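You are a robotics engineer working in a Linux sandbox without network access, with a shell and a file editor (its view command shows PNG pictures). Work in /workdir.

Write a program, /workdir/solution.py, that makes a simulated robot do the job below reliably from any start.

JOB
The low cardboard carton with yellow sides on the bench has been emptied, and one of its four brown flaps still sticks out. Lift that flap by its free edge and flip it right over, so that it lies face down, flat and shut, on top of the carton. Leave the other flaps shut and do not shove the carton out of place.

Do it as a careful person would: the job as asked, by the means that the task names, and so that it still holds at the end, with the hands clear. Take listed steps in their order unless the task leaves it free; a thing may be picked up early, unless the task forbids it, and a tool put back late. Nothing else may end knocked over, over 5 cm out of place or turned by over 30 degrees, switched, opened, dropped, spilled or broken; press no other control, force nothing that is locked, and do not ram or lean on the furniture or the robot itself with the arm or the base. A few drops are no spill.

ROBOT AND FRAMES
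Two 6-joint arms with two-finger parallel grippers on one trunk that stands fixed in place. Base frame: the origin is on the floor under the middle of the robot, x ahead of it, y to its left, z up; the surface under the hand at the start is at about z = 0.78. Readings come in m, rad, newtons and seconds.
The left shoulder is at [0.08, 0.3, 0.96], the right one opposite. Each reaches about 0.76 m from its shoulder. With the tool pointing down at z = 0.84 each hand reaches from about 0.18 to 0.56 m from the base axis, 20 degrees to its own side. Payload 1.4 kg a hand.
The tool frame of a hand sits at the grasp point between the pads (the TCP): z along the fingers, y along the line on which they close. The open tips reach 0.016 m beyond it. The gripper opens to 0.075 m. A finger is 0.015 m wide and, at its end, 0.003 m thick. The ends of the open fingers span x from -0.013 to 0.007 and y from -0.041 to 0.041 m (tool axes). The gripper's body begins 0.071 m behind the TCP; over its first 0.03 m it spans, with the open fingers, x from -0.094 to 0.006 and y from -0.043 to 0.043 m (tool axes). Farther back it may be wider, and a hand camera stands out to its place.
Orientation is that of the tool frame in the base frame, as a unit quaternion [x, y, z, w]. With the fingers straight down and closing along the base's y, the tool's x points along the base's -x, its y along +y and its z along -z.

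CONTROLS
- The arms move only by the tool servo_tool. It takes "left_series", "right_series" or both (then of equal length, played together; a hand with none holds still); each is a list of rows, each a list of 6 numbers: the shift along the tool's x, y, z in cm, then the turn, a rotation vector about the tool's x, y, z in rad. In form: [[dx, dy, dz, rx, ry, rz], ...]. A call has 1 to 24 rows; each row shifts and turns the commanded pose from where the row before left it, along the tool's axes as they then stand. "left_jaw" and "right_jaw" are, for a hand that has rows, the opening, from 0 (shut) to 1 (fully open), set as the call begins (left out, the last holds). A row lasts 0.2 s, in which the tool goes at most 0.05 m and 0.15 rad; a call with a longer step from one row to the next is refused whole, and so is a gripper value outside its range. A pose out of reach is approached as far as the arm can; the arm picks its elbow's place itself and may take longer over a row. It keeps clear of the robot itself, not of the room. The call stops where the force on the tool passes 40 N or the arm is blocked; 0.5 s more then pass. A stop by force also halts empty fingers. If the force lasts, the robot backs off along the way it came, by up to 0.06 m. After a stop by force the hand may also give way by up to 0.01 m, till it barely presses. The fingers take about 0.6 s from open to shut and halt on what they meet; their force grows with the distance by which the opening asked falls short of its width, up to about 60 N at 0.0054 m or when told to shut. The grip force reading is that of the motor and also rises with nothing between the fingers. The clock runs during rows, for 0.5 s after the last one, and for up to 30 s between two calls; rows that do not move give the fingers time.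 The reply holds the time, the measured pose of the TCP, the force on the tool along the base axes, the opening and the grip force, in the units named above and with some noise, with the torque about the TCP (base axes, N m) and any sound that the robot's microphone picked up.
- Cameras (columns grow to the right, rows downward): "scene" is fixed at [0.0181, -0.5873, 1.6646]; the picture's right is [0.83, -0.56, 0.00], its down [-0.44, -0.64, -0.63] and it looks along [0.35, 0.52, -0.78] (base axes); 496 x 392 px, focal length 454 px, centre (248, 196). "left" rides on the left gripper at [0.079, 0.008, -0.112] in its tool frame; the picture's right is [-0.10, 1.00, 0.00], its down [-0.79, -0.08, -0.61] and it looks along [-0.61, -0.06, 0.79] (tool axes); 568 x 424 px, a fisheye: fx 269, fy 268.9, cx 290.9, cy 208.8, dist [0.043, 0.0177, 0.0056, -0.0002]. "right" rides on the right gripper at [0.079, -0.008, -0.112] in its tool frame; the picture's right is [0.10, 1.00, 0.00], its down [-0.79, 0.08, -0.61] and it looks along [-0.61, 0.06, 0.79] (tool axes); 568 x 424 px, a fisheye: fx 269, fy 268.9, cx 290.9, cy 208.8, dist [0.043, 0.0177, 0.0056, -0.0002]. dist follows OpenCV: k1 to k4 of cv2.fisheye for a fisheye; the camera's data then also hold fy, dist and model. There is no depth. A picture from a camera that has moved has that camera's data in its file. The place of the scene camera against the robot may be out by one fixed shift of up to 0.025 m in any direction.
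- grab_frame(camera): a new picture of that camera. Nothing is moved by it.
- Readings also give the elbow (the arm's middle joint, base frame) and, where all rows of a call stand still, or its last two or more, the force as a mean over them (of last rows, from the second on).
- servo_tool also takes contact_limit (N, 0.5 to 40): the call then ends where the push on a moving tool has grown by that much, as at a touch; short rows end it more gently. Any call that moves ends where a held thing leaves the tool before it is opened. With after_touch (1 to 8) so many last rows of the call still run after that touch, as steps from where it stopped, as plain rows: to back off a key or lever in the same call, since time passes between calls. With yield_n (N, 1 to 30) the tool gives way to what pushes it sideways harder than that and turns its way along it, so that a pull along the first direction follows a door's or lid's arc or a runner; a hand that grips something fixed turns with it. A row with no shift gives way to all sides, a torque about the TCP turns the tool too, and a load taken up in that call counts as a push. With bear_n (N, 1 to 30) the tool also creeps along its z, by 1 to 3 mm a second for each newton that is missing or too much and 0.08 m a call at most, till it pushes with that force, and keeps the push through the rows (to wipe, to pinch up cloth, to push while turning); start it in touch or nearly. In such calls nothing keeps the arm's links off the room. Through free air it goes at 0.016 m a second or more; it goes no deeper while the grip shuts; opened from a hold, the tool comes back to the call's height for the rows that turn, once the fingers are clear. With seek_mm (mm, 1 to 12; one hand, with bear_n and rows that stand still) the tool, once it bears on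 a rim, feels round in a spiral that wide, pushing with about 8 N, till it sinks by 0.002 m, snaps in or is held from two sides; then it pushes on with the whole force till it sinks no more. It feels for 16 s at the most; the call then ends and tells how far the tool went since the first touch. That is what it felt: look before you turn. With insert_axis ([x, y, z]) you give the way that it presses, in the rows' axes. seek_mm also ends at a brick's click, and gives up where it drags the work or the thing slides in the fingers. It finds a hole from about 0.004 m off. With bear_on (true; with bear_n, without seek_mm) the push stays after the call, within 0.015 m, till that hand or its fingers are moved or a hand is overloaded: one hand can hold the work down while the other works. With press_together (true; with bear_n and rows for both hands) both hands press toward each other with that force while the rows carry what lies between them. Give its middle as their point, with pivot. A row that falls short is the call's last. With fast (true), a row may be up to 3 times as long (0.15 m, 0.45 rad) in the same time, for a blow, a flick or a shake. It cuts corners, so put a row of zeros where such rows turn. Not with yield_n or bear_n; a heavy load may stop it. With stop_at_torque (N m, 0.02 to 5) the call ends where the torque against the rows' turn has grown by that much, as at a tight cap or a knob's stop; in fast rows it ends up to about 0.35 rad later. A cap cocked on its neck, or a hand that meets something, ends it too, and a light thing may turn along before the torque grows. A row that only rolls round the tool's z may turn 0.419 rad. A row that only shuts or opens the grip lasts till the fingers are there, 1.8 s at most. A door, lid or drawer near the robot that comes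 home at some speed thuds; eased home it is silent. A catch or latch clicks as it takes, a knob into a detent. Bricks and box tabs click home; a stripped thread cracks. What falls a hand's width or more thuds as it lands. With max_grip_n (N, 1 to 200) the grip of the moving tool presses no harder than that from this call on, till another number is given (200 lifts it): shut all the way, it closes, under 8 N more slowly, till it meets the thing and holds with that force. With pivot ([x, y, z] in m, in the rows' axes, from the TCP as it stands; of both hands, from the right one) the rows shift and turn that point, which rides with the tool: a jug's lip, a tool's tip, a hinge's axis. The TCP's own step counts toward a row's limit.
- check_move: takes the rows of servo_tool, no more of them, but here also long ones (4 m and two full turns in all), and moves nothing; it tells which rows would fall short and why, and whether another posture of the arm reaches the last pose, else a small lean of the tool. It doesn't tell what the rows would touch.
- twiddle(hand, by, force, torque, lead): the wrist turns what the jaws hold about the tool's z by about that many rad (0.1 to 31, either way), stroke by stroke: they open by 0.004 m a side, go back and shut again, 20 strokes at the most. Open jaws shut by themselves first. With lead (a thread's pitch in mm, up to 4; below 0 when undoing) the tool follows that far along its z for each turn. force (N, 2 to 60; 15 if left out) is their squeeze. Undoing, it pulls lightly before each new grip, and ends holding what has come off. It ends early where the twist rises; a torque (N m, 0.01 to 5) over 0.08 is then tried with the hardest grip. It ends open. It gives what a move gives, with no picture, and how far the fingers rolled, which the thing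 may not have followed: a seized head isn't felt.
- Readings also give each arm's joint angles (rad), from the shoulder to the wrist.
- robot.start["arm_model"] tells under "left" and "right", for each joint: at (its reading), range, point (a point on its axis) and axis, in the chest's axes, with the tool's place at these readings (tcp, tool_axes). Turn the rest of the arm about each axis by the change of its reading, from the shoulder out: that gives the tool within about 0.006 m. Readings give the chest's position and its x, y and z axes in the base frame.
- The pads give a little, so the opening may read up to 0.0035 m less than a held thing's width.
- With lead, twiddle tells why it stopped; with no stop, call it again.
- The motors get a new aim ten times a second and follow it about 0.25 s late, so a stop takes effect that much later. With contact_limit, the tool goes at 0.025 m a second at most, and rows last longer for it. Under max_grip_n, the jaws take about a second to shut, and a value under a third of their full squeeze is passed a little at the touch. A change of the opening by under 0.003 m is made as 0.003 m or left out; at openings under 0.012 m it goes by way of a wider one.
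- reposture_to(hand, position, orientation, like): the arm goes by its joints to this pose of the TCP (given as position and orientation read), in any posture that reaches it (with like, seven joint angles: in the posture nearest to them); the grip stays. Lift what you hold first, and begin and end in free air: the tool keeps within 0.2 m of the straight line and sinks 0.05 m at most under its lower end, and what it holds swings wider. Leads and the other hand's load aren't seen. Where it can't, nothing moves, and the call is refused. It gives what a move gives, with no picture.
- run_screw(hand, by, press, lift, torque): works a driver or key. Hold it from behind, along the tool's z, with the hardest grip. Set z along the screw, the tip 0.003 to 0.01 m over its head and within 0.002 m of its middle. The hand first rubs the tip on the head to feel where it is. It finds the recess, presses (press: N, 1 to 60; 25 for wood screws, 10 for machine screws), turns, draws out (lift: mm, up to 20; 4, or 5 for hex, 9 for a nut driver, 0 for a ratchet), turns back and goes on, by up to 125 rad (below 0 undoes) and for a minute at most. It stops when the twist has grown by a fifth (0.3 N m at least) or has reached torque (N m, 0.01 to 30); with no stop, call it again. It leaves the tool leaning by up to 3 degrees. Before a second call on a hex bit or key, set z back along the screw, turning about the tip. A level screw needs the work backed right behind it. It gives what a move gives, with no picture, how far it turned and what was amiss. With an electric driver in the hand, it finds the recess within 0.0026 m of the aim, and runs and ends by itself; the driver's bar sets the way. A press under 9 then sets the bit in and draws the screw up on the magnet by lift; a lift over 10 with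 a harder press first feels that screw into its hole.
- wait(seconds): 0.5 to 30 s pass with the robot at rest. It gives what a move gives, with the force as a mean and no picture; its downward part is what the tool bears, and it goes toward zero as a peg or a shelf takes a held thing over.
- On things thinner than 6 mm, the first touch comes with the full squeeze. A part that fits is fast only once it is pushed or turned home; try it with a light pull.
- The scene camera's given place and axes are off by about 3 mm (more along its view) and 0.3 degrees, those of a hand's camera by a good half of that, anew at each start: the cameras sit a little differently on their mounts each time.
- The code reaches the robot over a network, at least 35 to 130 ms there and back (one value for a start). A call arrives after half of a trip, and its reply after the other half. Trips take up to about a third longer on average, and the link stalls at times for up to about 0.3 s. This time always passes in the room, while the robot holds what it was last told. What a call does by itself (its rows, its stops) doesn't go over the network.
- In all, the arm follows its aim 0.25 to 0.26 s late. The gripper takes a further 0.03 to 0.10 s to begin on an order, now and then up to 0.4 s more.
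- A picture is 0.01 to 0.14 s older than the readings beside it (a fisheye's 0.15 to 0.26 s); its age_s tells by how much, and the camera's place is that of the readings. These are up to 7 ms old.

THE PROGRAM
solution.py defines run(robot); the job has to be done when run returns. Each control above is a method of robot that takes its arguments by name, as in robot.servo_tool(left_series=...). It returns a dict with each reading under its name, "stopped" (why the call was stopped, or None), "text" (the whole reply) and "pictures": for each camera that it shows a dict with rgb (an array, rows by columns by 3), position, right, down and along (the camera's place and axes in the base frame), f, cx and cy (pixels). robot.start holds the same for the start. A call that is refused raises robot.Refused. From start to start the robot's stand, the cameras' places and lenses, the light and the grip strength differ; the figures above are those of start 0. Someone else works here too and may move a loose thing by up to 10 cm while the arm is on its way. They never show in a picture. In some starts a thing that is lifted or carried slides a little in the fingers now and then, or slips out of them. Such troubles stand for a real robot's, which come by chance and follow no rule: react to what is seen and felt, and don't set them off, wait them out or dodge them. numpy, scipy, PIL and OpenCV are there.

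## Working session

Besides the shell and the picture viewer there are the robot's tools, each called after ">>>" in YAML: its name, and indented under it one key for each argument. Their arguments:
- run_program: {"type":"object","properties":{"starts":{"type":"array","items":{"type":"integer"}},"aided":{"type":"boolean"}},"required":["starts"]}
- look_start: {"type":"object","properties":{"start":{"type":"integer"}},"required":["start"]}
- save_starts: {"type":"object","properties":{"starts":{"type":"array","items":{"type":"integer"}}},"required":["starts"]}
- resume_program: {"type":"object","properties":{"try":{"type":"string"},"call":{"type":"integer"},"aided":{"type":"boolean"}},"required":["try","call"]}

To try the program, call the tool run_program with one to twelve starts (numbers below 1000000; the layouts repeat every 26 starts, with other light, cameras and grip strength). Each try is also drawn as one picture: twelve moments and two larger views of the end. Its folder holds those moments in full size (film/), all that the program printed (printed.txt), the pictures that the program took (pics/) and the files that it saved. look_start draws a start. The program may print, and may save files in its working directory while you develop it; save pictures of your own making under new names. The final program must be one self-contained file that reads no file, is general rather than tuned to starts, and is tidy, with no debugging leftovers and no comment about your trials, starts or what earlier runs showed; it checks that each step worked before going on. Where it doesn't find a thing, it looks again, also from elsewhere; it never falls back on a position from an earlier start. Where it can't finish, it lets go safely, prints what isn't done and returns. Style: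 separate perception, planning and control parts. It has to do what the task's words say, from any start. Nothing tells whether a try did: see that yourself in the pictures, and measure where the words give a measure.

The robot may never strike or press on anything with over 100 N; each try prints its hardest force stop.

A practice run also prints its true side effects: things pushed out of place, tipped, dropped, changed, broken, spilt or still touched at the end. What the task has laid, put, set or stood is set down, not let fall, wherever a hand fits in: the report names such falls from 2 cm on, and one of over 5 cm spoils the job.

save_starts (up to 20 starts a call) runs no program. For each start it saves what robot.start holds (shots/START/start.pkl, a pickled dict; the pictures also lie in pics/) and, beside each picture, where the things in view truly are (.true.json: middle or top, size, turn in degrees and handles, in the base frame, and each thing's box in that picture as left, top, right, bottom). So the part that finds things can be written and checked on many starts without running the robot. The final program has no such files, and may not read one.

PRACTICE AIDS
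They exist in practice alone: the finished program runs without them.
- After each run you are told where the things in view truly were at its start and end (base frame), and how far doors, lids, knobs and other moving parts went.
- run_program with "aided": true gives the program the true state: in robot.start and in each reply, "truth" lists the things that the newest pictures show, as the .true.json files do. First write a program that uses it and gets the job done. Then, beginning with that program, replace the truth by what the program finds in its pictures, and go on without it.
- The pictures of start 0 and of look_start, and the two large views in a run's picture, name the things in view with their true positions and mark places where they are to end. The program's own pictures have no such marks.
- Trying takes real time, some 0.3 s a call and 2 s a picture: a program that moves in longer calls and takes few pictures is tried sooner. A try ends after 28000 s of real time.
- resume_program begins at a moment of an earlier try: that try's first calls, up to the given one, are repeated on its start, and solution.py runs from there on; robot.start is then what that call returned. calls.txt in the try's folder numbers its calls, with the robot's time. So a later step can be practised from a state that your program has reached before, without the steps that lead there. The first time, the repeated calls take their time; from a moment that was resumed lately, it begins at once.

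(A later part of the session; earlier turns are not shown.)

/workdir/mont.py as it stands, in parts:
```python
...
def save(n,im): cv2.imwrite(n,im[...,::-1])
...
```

>>> run_program:
  starts: [5212,5213,5214,5215,5216,5217,5218,5219,5220,5221,5222,5223]

```text
start 5212: the program ran to its end; ended at 54 s after 34 calls; force stops 0; side effects: none; picture: runs/016_start5212/film.png
truly, at the start (base frame, m): right carton flap middle [0.423, -0.14, 0.935], turned to 150.3 degrees (shut 0.0, open 150.0); receiver aerial middle [0.329, -0.537, 0.906], turned -180.0 degrees; case lid middle [0.363, -0.547, 0.894], turned to -0.0 degrees (shut 0.0, open 105.0); dipole aerial middle [0.336, -0.621, 0.908], turned 180.0 degrees; lipo battery middle [0.336, 0.269, 0.804], turned 78.0 degrees; battery lead middle [0.344, 0.329, 0.793]; balance socket middle [0.297, 0.314, 0.784], turned 150.0 degrees; battery plug middle [0.349, 0.351, 0.786], turned 21.0 degrees; balance lead middle [0.304, 0.389, 0.784]; grey carrying case middle [0.372, -0.55, 0.824], turned 164.0 degrees; balance plug middle [0.257, 0.412, 0.785], turned 166.0 degrees; cutting mat middle [0.431, 0.328, 0.781], turned 180.0 degrees; tape measure middle [0.311, -0.31, 0.795], turned -170.0 degrees; flux tub lid middle [0.29, 0.488, 0.802], turned 180.0 degrees; tape roll middle [0.355, 0.471, 0.788], turned -180.0 degrees; flux tub middle [0.29, 0.488, 0.792], turned -180.0 degrees
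truly, at the end (base frame, m): right carton flap middle [0.537, -0.138, 0.909], turned to -0.0 degrees (shut 0.0, open 150.0); lipo battery middle [0.336, 0.269, 0.804], turned 78.0 degrees; battery lead middle [0.344, 0.329, 0.793]; balance socket middle [0.297, 0.314, 0.784], turned 150.0 degrees; battery plug middle [0.349, 0.351, 0.786], turned 21.0 degrees; balance lead middle [0.304, 0.389, 0.784]; balance plug middle [0.257, 0.412, 0.785], turned 166.0 degrees; cutting mat middle [0.431, 0.328, 0.781], turned 180.0 degrees; flux tub lid middle [0.29, 0.488, 0.802], turned 180.0 degrees; tape roll middle [0.355, 0.471, 0.788], turned -180.0 degrees; flux tub middle [0.29, 0.488, 0.792], turned -180.0 degrees; front carton flap middle [0.606, -0.072, 0.904], turned to -0.0 degrees (shut 0.0, open 150.0); rear carton flap middle [0.604, -0.206, 0.904], turned to -0.0 degrees (shut 0.0, open 150.0); antistatic bag middle [0.331, 0.09, 0.786], turned 180.0 degrees; three-way socket wrench middle [0.339, -0.134, 0.788], turned 112.0 degrees; servo lead middle [0.373, -0.147, 0.782]
truly, parts that move: right carton flap turns from 0 (shut) to 150 (open) degrees: 150.3 at the start, -0 to 150.3 on the way, -0 at the end; case lid turns from 0 (shut) to 105 (open) degrees: -0 at the start, -0 to -0 on the way, -0 at the end; rear carton flap turns from 0 (shut) to 150 (open) degrees: -0 at the start, -0 to -0 on the way, -0 at the end; front carton flap turns from 0 (shut) to 150 (open) degrees: -0 at the start, -0 to -0 on the way, -0 at the end; left carton flap turns from 0 (shut) to 150 (open) degrees: -0 at the start, -0 to -0 on the way, -0 at the end
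Done: the flap lies flat and shut on the carton, and the hand is clear.

start 5213: the program ran to its end; ended at 60 s after 36 calls; force stops 0; side effects: none; picture: runs/016_start5213/film.png
truly, at the start (base frame, m): right carton flap middle [0.523, -0.14, 0.935], turned to 150.3 degrees (shut 0.0, open 150.0); lipo battery middle [0.436, 0.269, 0.804], turned 78.0 degrees; balance socket middle [0.397, 0.314, 0.784], turned 150.0 degrees; battery lead middle [0.444, 0.329, 0.793]; battery strap middle [0.338, -0.254, 0.781], its own corners [[0.381, -0.273, 0.781], [0.306, -0.221, 0.781], [0.296, -0.233, 0.779], [0.371, -0.285, 0.781]], 100% lying open; battery plug middle [0.449, 0.351, 0.786], turned 21.0 degrees; balance lead middle [0.404, 0.389, 0.784]; tape measure middle [0.411, -0.31, 0.795], turned -170.0 degrees; balance plug middle [0.357, 0.412, 0.785], turned 166.0 degrees; silver hex driver middle [0.462, -0.215, 0.79], turned -14.0 degrees; cutting mat middle [0.531, 0.328, 0.781], turned 180.0 degrees; receiver lead middle [0.364, -0.148, 0.782]; rubber bung middle [0.479, -0.268, 0.784], turned -180.0 degrees; flux tub lid middle [0.39, 0.488, 0.802], turned 180.0 degrees; tape roll middle [0.455, 0.471, 0.788], turned -180.0 degrees; flux tub middle [0.39, 0.488, 0.792], turned -180.0 degrees
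truly, at the end (base frame, m): right carton flap middle [0.64, -0.139, 0.909], turned to -0.0 degrees (shut 0.0, open 150.0); lipo battery middle [0.436, 0.269, 0.804], turned 78.0 degrees; balance socket middle [0.397, 0.314, 0.784], turned 150.0 degrees; battery lead middle [0.444, 0.329, 0.793]; battery plug middle [0.449, 0.351, 0.786], turned 21.0 degrees; balance lead middle [0.404, 0.389, 0.784]; balance plug middle [0.357, 0.412, 0.785], turned 166.0 degrees; cutting mat middle [0.531, 0.328, 0.781], turned 180.0 degrees; flux tub lid middle [0.39, 0.488, 0.802], turned 180.0 degrees; tape roll middle [0.455, 0.471, 0.788], turned -180.0 degrees; flux tub middle [0.39, 0.488, 0.792], turned -180.0 degrees; antistatic bag middle [0.431, 0.09, 0.786], turned 180.0 degrees; abrasive paper middle [0.544, 0.11, 0.782], its own corners [[0.555, 0.052, 0.782], [0.579, 0.156, 0.782], [0.533, 0.167, 0.782], [0.509, 0.063, 0.782]], 100% lying open; antistatic bag middle [0.46, 0.047, 0.788], turned 180.0 degrees; screw bag middle [0.558, 0.54, 0.796], turned -180.0 degrees; rear carton flap middle [0.708, -0.207, 0.904], turned to -0.0 degrees (shut 0.0, open 150.0)
truly, parts that move: right carton flap turns from 0 (shut) to 150 (open) degrees: 150.3 at the start, -0 to 150.3 on the way, -0 at the end; front carton flap turns from 0 (shut) to 150 (open) degrees: -0 at the start, -0 to -0 on the way, -0 at the end; rear carton flap turns from 0 (shut) to 150 (open) degrees: -0 at the start, -0 to -0 on the way, -0 at the end; left carton flap turns from 0 (shut) to 150 (open) degrees: -0 at the start, -0 to -0 on the way, -0 at the end
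Done: the flap lies flat and shut on the carton, and the hand is clear.

start 5214: the program ran to its end; ended at 56 s after 35 calls; force stops 0; side effects: none; picture: runs/016_start5214/film.png
truly, at the start (base frame, m): right carton flap middle [0.473, -0.14, 0.935], turned to 150.3 degrees (shut 0.0, open 150.0); lipo battery middle [0.386, 0.269, 0.804], turned 78.0 degrees; battery lead middle [0.394, 0.329, 0.793]; tape measure middle [0.361, -0.31, 0.795], turned -170.0 degrees; battery plug middle [0.399, 0.351, 0.786], turned 21.0 degrees; battery strap middle [0.288, -0.254, 0.781], its own corners [[0.331, -0.273, 0.781], [0.256, -0.221, 0.781], [0.246, -0.233, 0.779], [0.321, -0.285, 0.781]], 100% lying open; balance socket middle [0.347, 0.314, 0.784], turned 150.0 degrees; cutting mat middle [0.481, 0.328, 0.781], turned 180.0 degrees; balance lead middle [0.354, 0.389, 0.784]; silver hex driver middle [0.412, -0.215, 0.79], turned -14.0 degrees; rubber bung middle [0.429, -0.268, 0.784], turned -180.0 degrees; balance plug middle [0.307, 0.412, 0.785], turned 166.0 degrees; short ruler middle [0.453, -0.316, 0.781], turned -166.0 degrees; receiver lead middle [0.314, -0.148, 0.782]; tape roll middle [0.405, 0.471, 0.788], turned -180.0 degrees; three-way socket wrench middle [0.389, -0.134, 0.788], turned 112.0 degrees
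truly, at the end (base frame, m): right carton flap middle [0.587, -0.138, 0.909], turned to -0.0 degrees (shut 0.0, open 150.0); lipo battery middle [0.386, 0.269, 0.804], turned 78.0 degrees; battery lead middle [0.394, 0.329, 0.793]; battery plug middle [0.399, 0.351, 0.786], turned 21.0 degrees; balance socket middle [0.347, 0.314, 0.784], turned 150.0 degrees; cutting mat middle [0.481, 0.328, 0.781], turned 180.0 degrees; balance lead middle [0.354, 0.389, 0.784]; balance plug middle [0.307, 0.412, 0.785], turned 166.0 degrees; tape roll middle [0.405, 0.471, 0.788], turned -180.0 degrees; flux tub lid middle [0.34, 0.488, 0.802], turned 180.0 degrees; flux tub middle [0.34, 0.488, 0.792], turned -180.0 degrees; antistatic bag middle [0.381, 0.09, 0.786], turned 180.0 degrees; abrasive paper middle [0.494, 0.11, 0.782], its own corners [[0.505, 0.052, 0.782], [0.529, 0.156, 0.782], [0.483, 0.167, 0.782], [0.459, 0.063, 0.782]], 100% lying open; antistatic bag middle [0.41, 0.047, 0.788], turned 180.0 degrees; screw bag middle [0.508, 0.54, 0.796], turned -180.0 degrees; small zip bag middle [0.651, 0.405, 0.782], its own corners [[0.635, 0.343, 0.782], [0.71, 0.429, 0.782], [0.666, 0.467, 0.782], [0.591, 0.381, 0.782]], 100% lying open
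truly, parts that move: right carton flap turns from 0 (shut) to 150 (open) degrees: 150.3 at the start, -0 to 150.3 on the way, -0 at the end; rear carton flap turns from 0 (shut) to 150 (open) degrees: -0 at the start, -0 to -0 on the way, -0 at the end; front carton flap turns from 0 (shut) to 150 (open) degrees: -0 at the start, -0 to -0 on the way, -0 at the end; left carton flap turns from 0 (shut) to 150 (open) degrees: -0 at the start, -0 to -0 on the way, -0 at the end
Done: the flap lies flat and shut on the carton, and the hand is clear.

start 5215: the program ran to its end; ended at 58 s after 35 calls; force stops 0; side effects: none; picture: runs/016_start5215/film.png
truly, at the start (base frame, m): right carton flap middle [0.523, -0.14, 0.935], turned to 150.3 degrees (shut 0.0, open 150.0); lipo battery middle [0.436, 0.269, 0.804], turned 78.0 degrees; balance socket middle [0.397, 0.314, 0.784], turned 150.0 degrees; battery lead middle [0.444, 0.329, 0.793]; battery strap middle [0.338, -0.254, 0.781], its own corners [[0.381, -0.273, 0.781], [0.306, -0.221, 0.781], [0.296, -0.233, 0.779], [0.371, -0.285, 0.781]], 100% lying open; battery plug middle [0.449, 0.351, 0.786], turned 21.0 degrees; tape measure middle [0.411, -0.31, 0.795], turned -170.0 degrees; balance lead middle [0.404, 0.389, 0.784]; balance plug middle [0.357, 0.412, 0.785], turned 166.0 degrees; cutting mat middle [0.531, 0.328, 0.781], turned 180.0 degrees; silver hex driver middle [0.462, -0.215, 0.79], turned -14.0 degrees; receiver lead middle [0.364, -0.148, 0.782]; rubber bung middle [0.479, -0.268, 0.784], turned -180.0 degrees; flux tub lid middle [0.39, 0.488, 0.802], turned 180.0 degrees; tape roll middle [0.455, 0.471, 0.788], turned -180.0 degrees; flux tub middle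 [0.39, 0.488, 0.792], turned -180.0 degrees
truly, at the end (base frame, m): right carton flap middle [0.64, -0.139, 0.909], turned to -0.0 degrees (shut 0.0, open 150.0); lipo battery middle [0.436, 0.269, 0.804], turned 78.0 degrees; balance socket middle [0.397, 0.314, 0.784], turned 150.0 degrees; battery lead middle [0.444, 0.329, 0.793]; battery plug middle [0.449, 0.351, 0.786], turned 21.0 degrees; balance lead middle [0.404, 0.389, 0.784]; balance plug middle [0.357, 0.412, 0.785], turned 166.0 degrees; cutting mat middle [0.531, 0.328, 0.781], turned 180.0 degrees; flux tub lid middle [0.39, 0.488, 0.802], turned 180.0 degrees; tape roll middle [0.455, 0.471, 0.788], turned -180.0 degrees; flux tub middle [0.39, 0.488, 0.792], turned -180.0 degrees; antistatic bag middle [0.431, 0.09, 0.786], turned 180.0 degrees; abrasive paper middle [0.544, 0.11, 0.782], its own corners [[0.555, 0.052, 0.782], [0.579, 0.156, 0.782], [0.533, 0.167, 0.782], [0.509, 0.063, 0.782]], 100% lying open; antistatic bag middle [0.46, 0.047, 0.788], turned 180.0 degrees; screw bag middle [0.558, 0.54, 0.796], turned -180.0 degrees; front carton flap middle [0.709, -0.072, 0.904], turned to -0.0 degrees (shut 0.0, open 150.0)
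truly, parts that move: right carton flap turns from 0 (shut) to 150 (open) degrees: 150.3 at the start, -0 to 150.3 on the way, -0 at the end; rear carton flap turns from 0 (shut) to 150 (open) degrees: -0 at the start, -0 to -0 on the way, -0 at the end; front carton flap turns from 0 (shut) to 150 (open) degrees: -0 at the start, -0 to -0 on the way, -0 at the end; left carton flap turns from 0 (shut) to 150 (open) degrees: -0 at the start, -0 to -0 on the way, -0 at the end
Done: the flap lies flat and shut on the carton, and the hand is clear.

start 5216: the program ran to its end; ended at 56 s after 36 calls; force stops 0; side effects: none; picture: runs/016_start5216/film.png
truly, at the start (base frame, m): right carton flap middle [0.473, -0.14, 0.935], turned to 150.3 degrees (shut 0.0, open 150.0); lipo battery middle [0.386, 0.269, 0.804], turned 78.0 degrees; battery lead middle [0.394, 0.329, 0.793]; tape measure middle [0.361, -0.31, 0.795], turned -170.0 degrees; battery plug middle [0.399, 0.351, 0.786], turned 21.0 degrees; battery strap middle [0.288, -0.254, 0.781], its own corners [[0.331, -0.273, 0.781], [0.256, -0.221, 0.781], [0.246, -0.233, 0.779], [0.321, -0.285, 0.781]], 100% lying open; balance socket middle [0.347, 0.314, 0.784], turned 150.0 degrees; cutting mat middle [0.481, 0.328, 0.781], turned 180.0 degrees; balance lead middle [0.354, 0.389, 0.784]; silver hex driver middle [0.412, -0.215, 0.79], turned -14.0 degrees; rubber bung middle [0.429, -0.268, 0.784], turned -180.0 degrees; balance plug middle [0.307, 0.412, 0.785], turned 166.0 degrees; short ruler middle [0.453, -0.316, 0.781], turned -166.0 degrees; receiver lead middle [0.314, -0.148, 0.782]; tape roll middle [0.405, 0.471, 0.788], turned -180.0 degrees; three-way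 socket wrench middle [0.389, -0.134, 0.788], turned 112.0 degrees
truly, at the end (base frame, m): right carton flap middle [0.59, -0.14, 0.909], turned to -0.0 degrees (shut 0.0, open 150.0); lipo battery middle [0.386, 0.269, 0.804], turned 78.0 degrees; battery lead middle [0.394, 0.329, 0.793]; battery plug middle [0.399, 0.351, 0.786], turned 21.0 degrees; balance socket middle [0.347, 0.314, 0.784], turned 150.0 degrees; cutting mat middle [0.481, 0.328, 0.781], turned 180.0 degrees; balance lead middle [0.354, 0.389, 0.784]; balance plug middle [0.307, 0.412, 0.785], turned 166.0 degrees; tape roll middle [0.405, 0.471, 0.788], turned -180.0 degrees; flux tub lid middle [0.34, 0.488, 0.802], turned 180.0 degrees; flux tub middle [0.34, 0.488, 0.792], turned -180.0 degrees; antistatic bag middle [0.381, 0.09, 0.786], turned 180.0 degrees; abrasive paper middle [0.494, 0.11, 0.782], its own corners [[0.505, 0.052, 0.782], [0.529, 0.156, 0.782], [0.483, 0.167, 0.782], [0.459, 0.063, 0.782]], 100% lying open; antistatic bag middle [0.41, 0.047, 0.788], turned 180.0 degrees; screw bag middle [0.508, 0.54, 0.796], turned -180.0 degrees; small zip bag middle [0.651, 0.405, 0.782], its own corners [[0.635, 0.343, 0.782], [0.71, 0.429, 0.782], [0.666, 0.467, 0.782], [0.591, 0.381, 0.782]], 100% lying open
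truly, parts that move: right carton flap turns from 0 (shut) to 150 (open) degrees: 150.3 at the start, -0 to 150.3 on the way, -0 at the end; front carton flap turns from 0 (shut) to 150 (open) degrees: -0 at the start, -0 to -0 on the way, -0 at the end; rear carton flap turns from 0 (shut) to 150 (open) degrees: -0 at the start, -0 to -0 on the way, -0 at the end; left carton flap turns from 0 (shut) to 150 (open) degrees: -0 at the start, -0 to -0 on the way, -0 at the end
Done: the flap lies flat and shut on the carton, and the hand is clear.

start 5217: the program ran to its end; ended at 56 s after 36 calls; force stops 0; side effects: none; picture: runs/016_start5217/film.png
truly, at the start (base frame, m): right carton flap middle [0.523, -0.14, 0.935], turned to 150.3 degrees (shut 0.0, open 150.0); lipo battery middle [0.436, 0.269, 0.804], turned 78.0 degrees; balance socket middle [0.397, 0.314, 0.784], turned 150.0 degrees; battery lead middle [0.444, 0.329, 0.793]; battery strap middle [0.338, -0.254, 0.781], its own corners [[0.381, -0.273, 0.781], [0.306, -0.221, 0.781], [0.296, -0.233, 0.779], [0.371, -0.285, 0.781]], 100% lying open; battery plug middle [0.449, 0.351, 0.786], turned 21.0 degrees; balance lead middle [0.404, 0.389, 0.784]; tape measure middle [0.411, -0.31, 0.795], turned -170.0 degrees; balance plug middle [0.357, 0.412, 0.785], turned 166.0 degrees; cutting mat middle [0.531, 0.328, 0.781], turned 180.0 degrees; silver hex driver middle [0.462, -0.215, 0.79], turned -14.0 degrees; receiver lead middle [0.364, -0.148, 0.782]; flux tub lid middle [0.39, 0.488, 0.802], turned 180.0 degrees; tape roll middle [0.455, 0.471, 0.788], turned -180.0 degrees; rubber bung middle [0.479, -0.268, 0.784], turned -180.0 degrees; flux tub middle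 [0.39, 0.488, 0.792], turned -180.0 degrees
truly, at the end (base frame, m): right carton flap middle [0.641, -0.14, 0.909], turned to -0.0 degrees (shut 0.0, open 150.0); lipo battery middle [0.436, 0.269, 0.804], turned 78.0 degrees; balance socket middle [0.397, 0.314, 0.784], turned 150.0 degrees; battery lead middle [0.444, 0.329, 0.793]; battery plug middle [0.449, 0.351, 0.786], turned 21.0 degrees; balance lead middle [0.404, 0.389, 0.784]; balance plug middle [0.357, 0.412, 0.785], turned 166.0 degrees; cutting mat middle [0.531, 0.328, 0.781], turned 180.0 degrees; flux tub lid middle [0.39, 0.488, 0.802], turned 180.0 degrees; tape roll middle [0.455, 0.471, 0.788], turned -180.0 degrees; flux tub middle [0.39, 0.488, 0.792], turned -180.0 degrees; antistatic bag middle [0.431, 0.09, 0.786], turned 180.0 degrees; abrasive paper middle [0.544, 0.11, 0.782], its own corners [[0.555, 0.052, 0.782], [0.579, 0.156, 0.782], [0.533, 0.167, 0.782], [0.509, 0.063, 0.782]], 100% lying open; antistatic bag middle [0.46, 0.047, 0.788], turned 180.0 degrees; screw bag middle [0.558, 0.54, 0.796], turned -180.0 degrees; front carton flap middle [0.71, -0.073, 0.904], turned to -0.0 degrees (shut 0.0, open 150.0)
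truly, parts that move: right carton flap turns from 0 (shut) to 150 (open) degrees: 150.3 at the start, -0 to 150.3 on the way, -0 at the end; front carton flap turns from 0 (shut) to 150 (open) degrees: -0 at the start, -0 to -0 on the way, -0 at the end; rear carton flap turns from 0 (shut) to 150 (open) degrees: -0 at the start, -0 to -0 on the way, -0 at the end; left carton flap turns from 0 (shut) to 150 (open) degrees: -0 at the start, -0 to -0 on the way, -0 at the end
Done: the flap lies flat and shut on the carton, and the hand is clear.

start 5218: the program ran to its end; ended at 60 s after 37 calls; force stops 0; side effects: none; picture: runs/016_start5218/film.png
truly, at the start (base frame, m): right carton flap middle [0.473, -0.14, 0.935], turned to 150.3 degrees (shut 0.0, open 150.0); lipo battery middle [0.386, 0.269, 0.804], turned 78.0 degrees; battery lead middle [0.394, 0.329, 0.793]; tape measure middle [0.361, -0.31, 0.795], turned -170.0 degrees; battery plug middle [0.399, 0.351, 0.786], turned 21.0 degrees; balance socket middle [0.347, 0.314, 0.784], turned 150.0 degrees; battery strap middle [0.288, -0.254, 0.781], its own corners [[0.331, -0.273, 0.781], [0.256, -0.221, 0.781], [0.246, -0.233, 0.779], [0.321, -0.285, 0.781]], 100% lying open; cutting mat middle [0.481, 0.328, 0.781], turned 180.0 degrees; balance lead middle [0.354, 0.389, 0.784]; silver hex driver middle [0.412, -0.215, 0.79], turned -14.0 degrees; rubber bung middle [0.429, -0.268, 0.784], turned -180.0 degrees; balance plug middle [0.307, 0.412, 0.785], turned 166.0 degrees; short ruler middle [0.453, -0.316, 0.781], turned -166.0 degrees; receiver lead middle [0.314, -0.148, 0.782]; tape roll middle [0.405, 0.471, 0.788], turned -180.0 degrees; three-way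 socket wrench middle [0.389, -0.134, 0.788], turned 112.0 degrees
truly, at the end (base frame, m): right carton flap middle [0.591, -0.139, 0.909], turned to -0.0 degrees (shut 0.0, open 150.0); lipo battery middle [0.386, 0.269, 0.804], turned 78.0 degrees; battery lead middle [0.394, 0.329, 0.793]; battery plug middle [0.399, 0.351, 0.786], turned 21.0 degrees; balance socket middle [0.347, 0.314, 0.784], turned 150.0 degrees; cutting mat middle [0.481, 0.328, 0.781], turned 180.0 degrees; balance lead middle [0.354, 0.389, 0.784]; balance plug middle [0.307, 0.412, 0.785], turned 166.0 degrees; tape roll middle [0.405, 0.471, 0.788], turned -180.0 degrees; flux tub lid middle [0.34, 0.488, 0.802], turned 180.0 degrees; flux tub middle [0.34, 0.488, 0.792], turned -180.0 degrees; antistatic bag middle [0.381, 0.09, 0.786], turned 180.0 degrees; abrasive paper middle [0.494, 0.11, 0.782], its own corners [[0.505, 0.052, 0.782], [0.529, 0.156, 0.782], [0.483, 0.167, 0.782], [0.459, 0.063, 0.782]], 100% lying open; antistatic bag middle [0.41, 0.047, 0.788], turned 180.0 degrees; screw bag middle [0.508, 0.54, 0.796], turned -180.0 degrees; small zip bag middle [0.651, 0.405, 0.782], its own corners [[0.635, 0.343, 0.782], [0.71, 0.429, 0.782], [0.666, 0.467, 0.782], [0.591, 0.381, 0.782]], 100% lying open
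truly, parts that move: right carton flap turns from 0 (shut) to 150 (open) degrees: 150.3 at the start, -0 to 150.3 on the way, -0 at the end; rear carton flap turns from 0 (shut) to 150 (open) degrees: -0 at the start, -0 to -0 on the way, -0 at the end; front carton flap turns from 0 (shut) to 150 (open) degrees: -0 at the start, -0 to -0 on the way, -0 at the end; left carton flap turns from 0 (shut) to 150 (open) degrees: -0 at the start, -0 to -0 on the way, -0 at the end
Done: the flap lies flat and shut on the carton, and the hand is clear.

start 5219: the program ran to its end; ended at 56 s after 36 calls; force stops 0; side effects: none; picture: runs/016_start5219/film.png
truly, at the start (base frame, m): right carton flap middle [0.473, -0.14, 0.935], turned to 150.3 degrees (shut 0.0, open 150.0); lipo battery middle [0.386, 0.269, 0.804], turned 78.0 degrees; battery lead middle [0.394, 0.329, 0.793]; tape measure middle [0.361, -0.31, 0.795], turned -170.0 degrees; battery plug middle [0.399, 0.351, 0.786], turned 21.0 degrees; balance socket middle [0.347, 0.314, 0.784], turned 150.0 degrees; battery strap middle [0.288, -0.254, 0.781], its own corners [[0.331, -0.273, 0.781], [0.256, -0.221, 0.781], [0.246, -0.233, 0.779], [0.321, -0.285, 0.781]], 100% lying open; cutting mat middle [0.481, 0.328, 0.781], turned 180.0 degrees; balance lead middle [0.354, 0.389, 0.784]; silver hex driver middle [0.412, -0.215, 0.79], turned -14.0 degrees; rubber bung middle [0.429, -0.268, 0.784], turned -180.0 degrees; balance plug middle [0.307, 0.412, 0.785], turned 166.0 degrees; short ruler middle [0.453, -0.316, 0.781], turned -166.0 degrees; receiver lead middle [0.314, -0.148, 0.782]; tape roll middle [0.405, 0.471, 0.788], turned -180.0 degrees; three-way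 socket wrench middle [0.389, -0.134, 0.788], turned 112.0 degrees
truly, at the end (base frame, m): right carton flap middle [0.59, -0.139, 0.909], turned to -0.0 degrees (shut 0.0, open 150.0); lipo battery middle [0.386, 0.269, 0.804], turned 78.0 degrees; battery lead middle [0.394, 0.329, 0.793]; battery plug middle [0.399, 0.351, 0.786], turned 21.0 degrees; balance socket middle [0.347, 0.314, 0.784], turned 150.0 degrees; cutting mat middle [0.481, 0.328, 0.781], turned 180.0 degrees; balance lead middle [0.354, 0.389, 0.784]; balance plug middle [0.307, 0.412, 0.785], turned 166.0 degrees; tape roll middle [0.405, 0.471, 0.788], turned -180.0 degrees; flux tub lid middle [0.34, 0.488, 0.802], turned 180.0 degrees; flux tub middle [0.34, 0.488, 0.792], turned -180.0 degrees; antistatic bag middle [0.381, 0.09, 0.786], turned 180.0 degrees; abrasive paper middle [0.494, 0.11, 0.782], its own corners [[0.505, 0.052, 0.782], [0.529, 0.156, 0.782], [0.483, 0.167, 0.782], [0.459, 0.063, 0.782]], 100% lying open; antistatic bag middle [0.41, 0.047, 0.788], turned 180.0 degrees; screw bag middle [0.508, 0.54, 0.796], turned -180.0 degrees; connector board panel middle [0.638, 0.165, 0.785], turned 98.0 degrees
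truly, parts that move: right carton flap turns from 0 (shut) to 150 (open) degrees: 150.3 at the start, -0 to 150.3 on the way, -0 at the end; front carton flap turns from 0 (shut) to 150 (open) degrees: -0 at the start, -0 to -0 on the way, -0 at the end; rear carton flap turns from 0 (shut) to 150 (open) degrees: -0 at the start, -0 to -0 on the way, -0 at the end; left carton flap turns from 0 (shut) to 150 (open) degrees: -0 at the start, -0 to -0 on the way, -0 at the end
Done: the flap lies flat and shut on the carton, and the hand is clear.

start 5220: the program ran to its end; ended at 56 s after 36 calls; force stops 0; side effects: none; picture: runs/016_start5220/film.png
truly, at the start (base frame, m): right carton flap middle [0.473, -0.14, 0.935], turned to 150.3 degrees (shut 0.0, open 150.0); lipo battery middle [0.386, 0.269, 0.804], turned 78.0 degrees; battery lead middle [0.394, 0.329, 0.793]; tape measure middle [0.361, -0.31, 0.795], turned -170.0 degrees; battery plug middle [0.399, 0.351, 0.786], turned 21.0 degrees; balance socket middle [0.347, 0.314, 0.784], turned 150.0 degrees; battery strap middle [0.288, -0.254, 0.781], its own corners [[0.331, -0.273, 0.781], [0.256, -0.221, 0.781], [0.246, -0.233, 0.779], [0.321, -0.285, 0.781]], 100% lying open; cutting mat middle [0.481, 0.328, 0.781], turned 180.0 degrees; balance lead middle [0.354, 0.389, 0.784]; silver hex driver middle [0.412, -0.215, 0.79], turned -14.0 degrees; rubber bung middle [0.429, -0.268, 0.784], turned -180.0 degrees; balance plug middle [0.307, 0.412, 0.785], turned 166.0 degrees; short ruler middle [0.453, -0.316, 0.781], turned -166.0 degrees; receiver lead middle [0.314, -0.148, 0.782]; tape roll middle [0.405, 0.471, 0.788], turned -180.0 degrees; three-way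 socket wrench middle [0.389, -0.134, 0.788], turned 112.0 degrees
truly, at the end (base frame, m): right carton flap middle [0.59, -0.138, 0.909], turned to -0.0 degrees (shut 0.0, open 150.0); lipo battery middle [0.386, 0.269, 0.804], turned 78.0 degrees; battery lead middle [0.394, 0.329, 0.793]; battery plug middle [0.399, 0.351, 0.786], turned 21.0 degrees; balance socket middle [0.347, 0.314, 0.784], turned 150.0 degrees; cutting mat middle [0.481, 0.328, 0.781], turned 180.0 degrees; balance lead middle [0.354, 0.389, 0.784]; balance plug middle [0.307, 0.412, 0.785], turned 166.0 degrees; tape roll middle [0.405, 0.471, 0.788], turned -180.0 degrees; flux tub lid middle [0.34, 0.488, 0.802], turned 180.0 degrees; flux tub middle [0.34, 0.488, 0.792], turned -180.0 degrees; antistatic bag middle [0.381, 0.09, 0.786], turned 180.0 degrees; abrasive paper middle [0.494, 0.11, 0.782], its own corners [[0.505, 0.052, 0.782], [0.529, 0.156, 0.782], [0.483, 0.167, 0.782], [0.459, 0.063, 0.782]], 100% lying open; antistatic bag middle [0.41, 0.047, 0.788], turned 180.0 degrees; screw bag middle [0.508, 0.54, 0.796], turned -180.0 degrees; small zip bag middle [0.651, 0.405, 0.782], its own corners [[0.635, 0.343, 0.782], [0.71, 0.429, 0.782], [0.666, 0.467, 0.782], [0.591, 0.381, 0.782]], 100% lying open
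truly, parts that move: right carton flap turns from 0 (shut) to 150 (open) degrees: 150.3 at the start, -0 to 150.3 on the way, -0 at the end; rear carton flap turns from 0 (shut) to 150 (open) degrees: -0 at the start, -0 to -0 on the way, -0 at the end; front carton flap turns from 0 (shut) to 150 (open) degrees: -0 at the start, -0 to -0 on the way, -0 at the end; left carton flap turns from 0 (shut) to 150 (open) degrees: -0 at the start, -0 to -0 on the way, -0 at the end
Done: the flap lies flat and shut on the carton, and the hand is clear.

start 5221: the program ran to its end; ended at 57 s after 35 calls; force stops 0; side effects: none; picture: runs/016_start5221/film.png
truly, at the start (base frame, m): right carton flap middle [0.473, -0.14, 0.935], turned to 150.3 degrees (shut 0.0, open 150.0); lipo battery middle [0.386, 0.269, 0.804], turned 78.0 degrees; battery lead middle [0.394, 0.329, 0.793]; tape measure middle [0.361, -0.31, 0.795], turned -170.0 degrees; battery plug middle [0.399, 0.351, 0.786], turned 21.0 degrees; balance socket middle [0.347, 0.314, 0.784], turned 150.0 degrees; battery strap middle [0.288, -0.254, 0.781], its own corners [[0.331, -0.273, 0.781], [0.256, -0.221, 0.781], [0.246, -0.233, 0.779], [0.321, -0.285, 0.781]], 100% lying open; cutting mat middle [0.481, 0.328, 0.781], turned 180.0 degrees; balance lead middle [0.354, 0.389, 0.784]; silver hex driver middle [0.412, -0.215, 0.79], turned -14.0 degrees; rubber bung middle [0.429, -0.268, 0.784], turned -180.0 degrees; balance plug middle [0.307, 0.412, 0.785], turned 166.0 degrees; short ruler middle [0.453, -0.316, 0.781], turned -166.0 degrees; receiver lead middle [0.314, -0.148, 0.782]; tape roll middle [0.405, 0.471, 0.788], turned -180.0 degrees; three-way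 socket wrench middle [0.389, -0.134, 0.788], turned 112.0 degrees
truly, at the end (base frame, m): right carton flap middle [0.585, -0.139, 0.909], turned to -0.0 degrees (shut 0.0, open 150.0); lipo battery middle [0.386, 0.269, 0.804], turned 78.0 degrees; battery lead middle [0.394, 0.329, 0.793]; battery plug middle [0.399, 0.351, 0.786], turned 21.0 degrees; balance socket middle [0.347, 0.314, 0.784], turned 150.0 degrees; cutting mat middle [0.481, 0.328, 0.781], turned 180.0 degrees; balance lead middle [0.354, 0.389, 0.784]; balance plug middle [0.307, 0.412, 0.785], turned 166.0 degrees; tape roll middle [0.405, 0.471, 0.788], turned -180.0 degrees; flux tub lid middle [0.34, 0.488, 0.802], turned 180.0 degrees; flux tub middle [0.34, 0.488, 0.792], turned -180.0 degrees; antistatic bag middle [0.381, 0.09, 0.786], turned 180.0 degrees; abrasive paper middle [0.494, 0.11, 0.782], its own corners [[0.505, 0.052, 0.782], [0.529, 0.156, 0.782], [0.483, 0.167, 0.782], [0.459, 0.063, 0.782]], 100% lying open; antistatic bag middle [0.41, 0.047, 0.788], turned 180.0 degrees; screw bag middle [0.508, 0.54, 0.796], turned -180.0 degrees; small zip bag middle [0.651, 0.405, 0.782], its own corners [[0.635, 0.343, 0.782], [0.71, 0.429, 0.782], [0.666, 0.467, 0.782], [0.591, 0.381, 0.782]], 100% lying open
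truly, parts that move: right carton flap turns from 0 (shut) to 150 (open) degrees: 150.3 at the start, -0 to 150.3 on the way, -0 at the end; front carton flap turns from 0 (shut) to 150 (open) degrees: -0 at the start, -0 to -0 on the way, -0 at the end; rear carton flap turns from 0 (shut) to 150 (open) degrees: -0 at the start, -0 to -0 on the way, -0 at the end; left carton flap turns from 0 (shut) to 150 (open) degrees: -0 at the start, -0 to -0 on the way, -0 at the end
Done: the flap lies flat and shut on the carton, and the hand is clear.

start 5222: the program ran to its end; ended at 54 s after 35 calls; force stops 0; side effects: none; picture: runs/016_start5222/film.png
truly, at the start (base frame, m): right carton flap middle [0.473, -0.14, 0.935], turned to 150.3 degrees (shut 0.0, open 150.0); lipo battery middle [0.386, 0.269, 0.804], turned 78.0 degrees; battery lead middle [0.394, 0.329, 0.793]; tape measure middle [0.361, -0.31, 0.795], turned -170.0 degrees; battery plug middle [0.399, 0.351, 0.786], turned 21.0 degrees; balance socket middle [0.347, 0.314, 0.784], turned 150.0 degrees; battery strap middle [0.288, -0.254, 0.781], its own corners [[0.331, -0.273, 0.781], [0.256, -0.221, 0.781], [0.246, -0.233, 0.779], [0.321, -0.285, 0.781]], 100% lying open; cutting mat middle [0.481, 0.328, 0.781], turned 180.0 degrees; balance lead middle [0.354, 0.389, 0.784]; silver hex driver middle [0.412, -0.215, 0.79], turned -14.0 degrees; rubber bung middle [0.429, -0.268, 0.784], turned -180.0 degrees; balance plug middle [0.307, 0.412, 0.785], turned 166.0 degrees; short ruler middle [0.453, -0.316, 0.781], turned -166.0 degrees; receiver lead middle [0.314, -0.148, 0.782]; tape roll middle [0.405, 0.471, 0.788], turned -180.0 degrees; three-way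 socket wrench middle [0.389, -0.134, 0.788], turned 112.0 degrees
truly, at the end (base frame, m): right carton flap middle [0.59, -0.138, 0.909], turned to -0.0 degrees (shut 0.0, open 150.0); lipo battery middle [0.386, 0.269, 0.804], turned 78.0 degrees; battery lead middle [0.394, 0.329, 0.793]; battery plug middle [0.399, 0.351, 0.786], turned 21.0 degrees; balance socket middle [0.347, 0.314, 0.784], turned 150.0 degrees; cutting mat middle [0.481, 0.328, 0.781], turned 180.0 degrees; balance lead middle [0.354, 0.389, 0.784]; balance plug middle [0.307, 0.412, 0.785], turned 166.0 degrees; tape roll middle [0.405, 0.471, 0.788], turned -180.0 degrees; flux tub lid middle [0.34, 0.488, 0.802], turned 180.0 degrees; flux tub middle [0.34, 0.488, 0.792], turned -180.0 degrees; antistatic bag middle [0.381, 0.09, 0.786], turned 180.0 degrees; abrasive paper middle [0.494, 0.11, 0.782], its own corners [[0.505, 0.052, 0.782], [0.529, 0.156, 0.782], [0.483, 0.167, 0.782], [0.459, 0.063, 0.782]], 100% lying open; antistatic bag middle [0.41, 0.047, 0.788], turned 180.0 degrees; screw bag middle [0.508, 0.54, 0.796], turned -180.0 degrees; connector board panel middle [0.638, 0.165, 0.785], turned 98.0 degrees
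truly, parts that move: right carton flap turns from 0 (shut) to 150 (open) degrees: 150.3 at the start, -0 to 150.3 on the way, -0 at the end; rear carton flap turns from 0 (shut) to 150 (open) degrees: -0 at the start, -0 to -0 on the way, -0 at the end; front carton flap turns from 0 (shut) to 150 (open) degrees: -0 at the start, -0 to -0 on the way, -0 at the end; left carton flap turns from 0 (shut) to 150 (open) degrees: -0 at the start, -0 to -0 on the way, -0 at the end
Done: the flap lies flat and shut on the carton, and the hand is clear.

start 5223: the program ran to its end; ended at 59 s after 37 calls; force stops 0; side effects: none; picture: runs/016_start5223/film.png
truly, at the start (base frame, m): right carton flap middle [0.473, -0.14, 0.935], turned to 150.3 degrees (shut 0.0, open 150.0); lipo battery middle [0.386, 0.269, 0.804], turned 78.0 degrees; battery lead middle [0.394, 0.329, 0.793]; tape measure middle [0.361, -0.31, 0.795], turned -170.0 degrees; battery plug middle [0.399, 0.351, 0.786], turned 21.0 degrees; battery strap middle [0.288, -0.254, 0.781], its own corners [[0.331, -0.273, 0.781], [0.256, -0.221, 0.781], [0.246, -0.233, 0.779], [0.321, -0.285, 0.781]], 100% lying open; balance socket middle [0.347, 0.314, 0.784], turned 150.0 degrees; cutting mat middle [0.481, 0.328, 0.781], turned 180.0 degrees; balance lead middle [0.354, 0.389, 0.784]; silver hex driver middle [0.412, -0.215, 0.79], turned -14.0 degrees; rubber bung middle [0.429, -0.268, 0.784], turned -180.0 degrees; balance plug middle [0.307, 0.412, 0.785], turned 166.0 degrees; short ruler middle [0.453, -0.316, 0.781], turned -166.0 degrees; receiver lead middle [0.314, -0.148, 0.782]; tape roll middle [0.405, 0.471, 0.788], turned -180.0 degrees; three-way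 socket wrench middle [0.389, -0.134, 0.788], turned 112.0 degrees
truly, at the end (base frame, m): right carton flap middle [0.588, -0.14, 0.909], turned to -0.0 degrees (shut 0.0, open 150.0); lipo battery middle [0.386, 0.269, 0.804], turned 78.0 degrees; battery lead middle [0.394, 0.329, 0.793]; battery plug middle [0.399, 0.351, 0.786], turned 21.0 degrees; balance socket middle [0.347, 0.314, 0.784], turned 150.0 degrees; cutting mat middle [0.481, 0.328, 0.781], turned 180.0 degrees; balance lead middle [0.354, 0.389, 0.784]; balance plug middle [0.307, 0.412, 0.785], turned 166.0 degrees; tape roll middle [0.405, 0.471, 0.788], turned -180.0 degrees; flux tub lid middle [0.34, 0.488, 0.802], turned 180.0 degrees; flux tub middle [0.34, 0.488, 0.792], turned -180.0 degrees; antistatic bag middle [0.381, 0.09, 0.786], turned 180.0 degrees; abrasive paper middle [0.494, 0.11, 0.782], its own corners [[0.505, 0.052, 0.782], [0.529, 0.156, 0.782], [0.483, 0.167, 0.782], [0.459, 0.063, 0.782]], 100% lying open; antistatic bag middle [0.41, 0.047, 0.788], turned 180.0 degrees; screw bag middle [0.508, 0.54, 0.796], turned -180.0 degrees; connector board panel middle [0.638, 0.165, 0.785], turned 98.0 degrees
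truly, parts that move: right carton flap turns from 0 (shut) to 150 (open) degrees: 150.3 at the start, -0 to 150.3 on the way, -0 at the end; front carton flap turns from 0 (shut) to 150 (open) degrees: -0 at the start, -0 to -0 on the way, -0 at the end; rear carton flap turns from 0 (shut) to 150 (open) degrees: -0 at the start, -0 to -0 on the way, -0 at the end; left carton flap turns from 0 (shut) to 150 (open) degrees: -0 at the start, -0 to -0 on the way, -0 at the end
Done: the flap lies flat and shut on the carton, and the hand is clear.
```

```bash
cd /workdir && ls runs/015_start2600/film | tr '\n' ' '; python3 - <<'EOF'
import glob
from PIL import Image, ImageDraw
runs = sorted(glob.glob('runs/015_*')) + sorted(glob.glob('runs/016_*'))
W, H = 213, 168
im = Image.new('RGB', (6 * W, H * ((len(runs) + 5) // 6)))
for i, r in enumerate(runs):
    f = sorted(glob.glob(r + '/film/*'))[-1]
    t = Image.open(f).convert('RGB').resize((W, H), Image.LANCZOS); ImageDraw.Draw(t).text((3, 3), r.split('start')[1], fill='red')
    im.paste(t, (i % 6 * W, i // 6 * H))
im.save('view/ends.png'); print(len(runs), f)
EOF
```

```text
00_0s.png 01_0s.png 02_8s.png 03_13s.png 04_15s.png 05_21s.png 06_26s.png 07_34s.png 08_42s.png 09_47s.png 10_56s.png 11_56s.png 24 runs/016_start5223/film/11_59s.png
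```

View /workdir/view/ends.png

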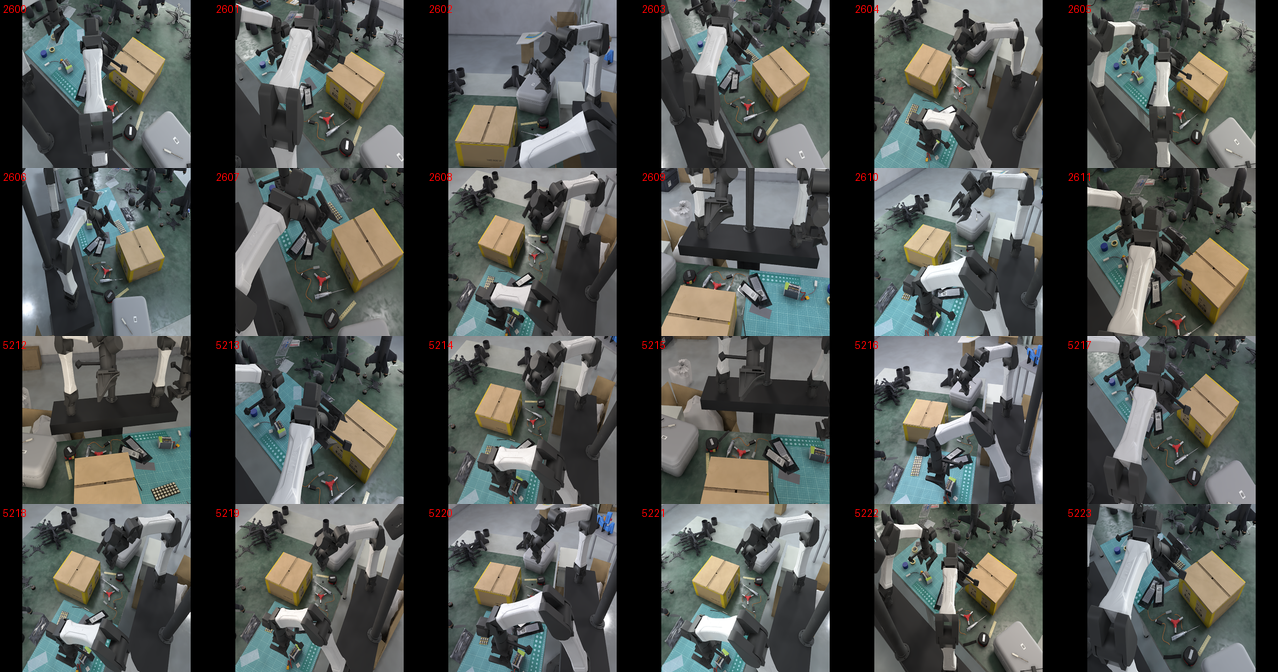

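```bash
cd /workdir && md5sum solution.py && grep -c Setback runs/01[56]_*/printed.txt | grep -v ':0'
```

```text
9944b500e840be2b8cb2d6f34a1728bf  solution.py
```

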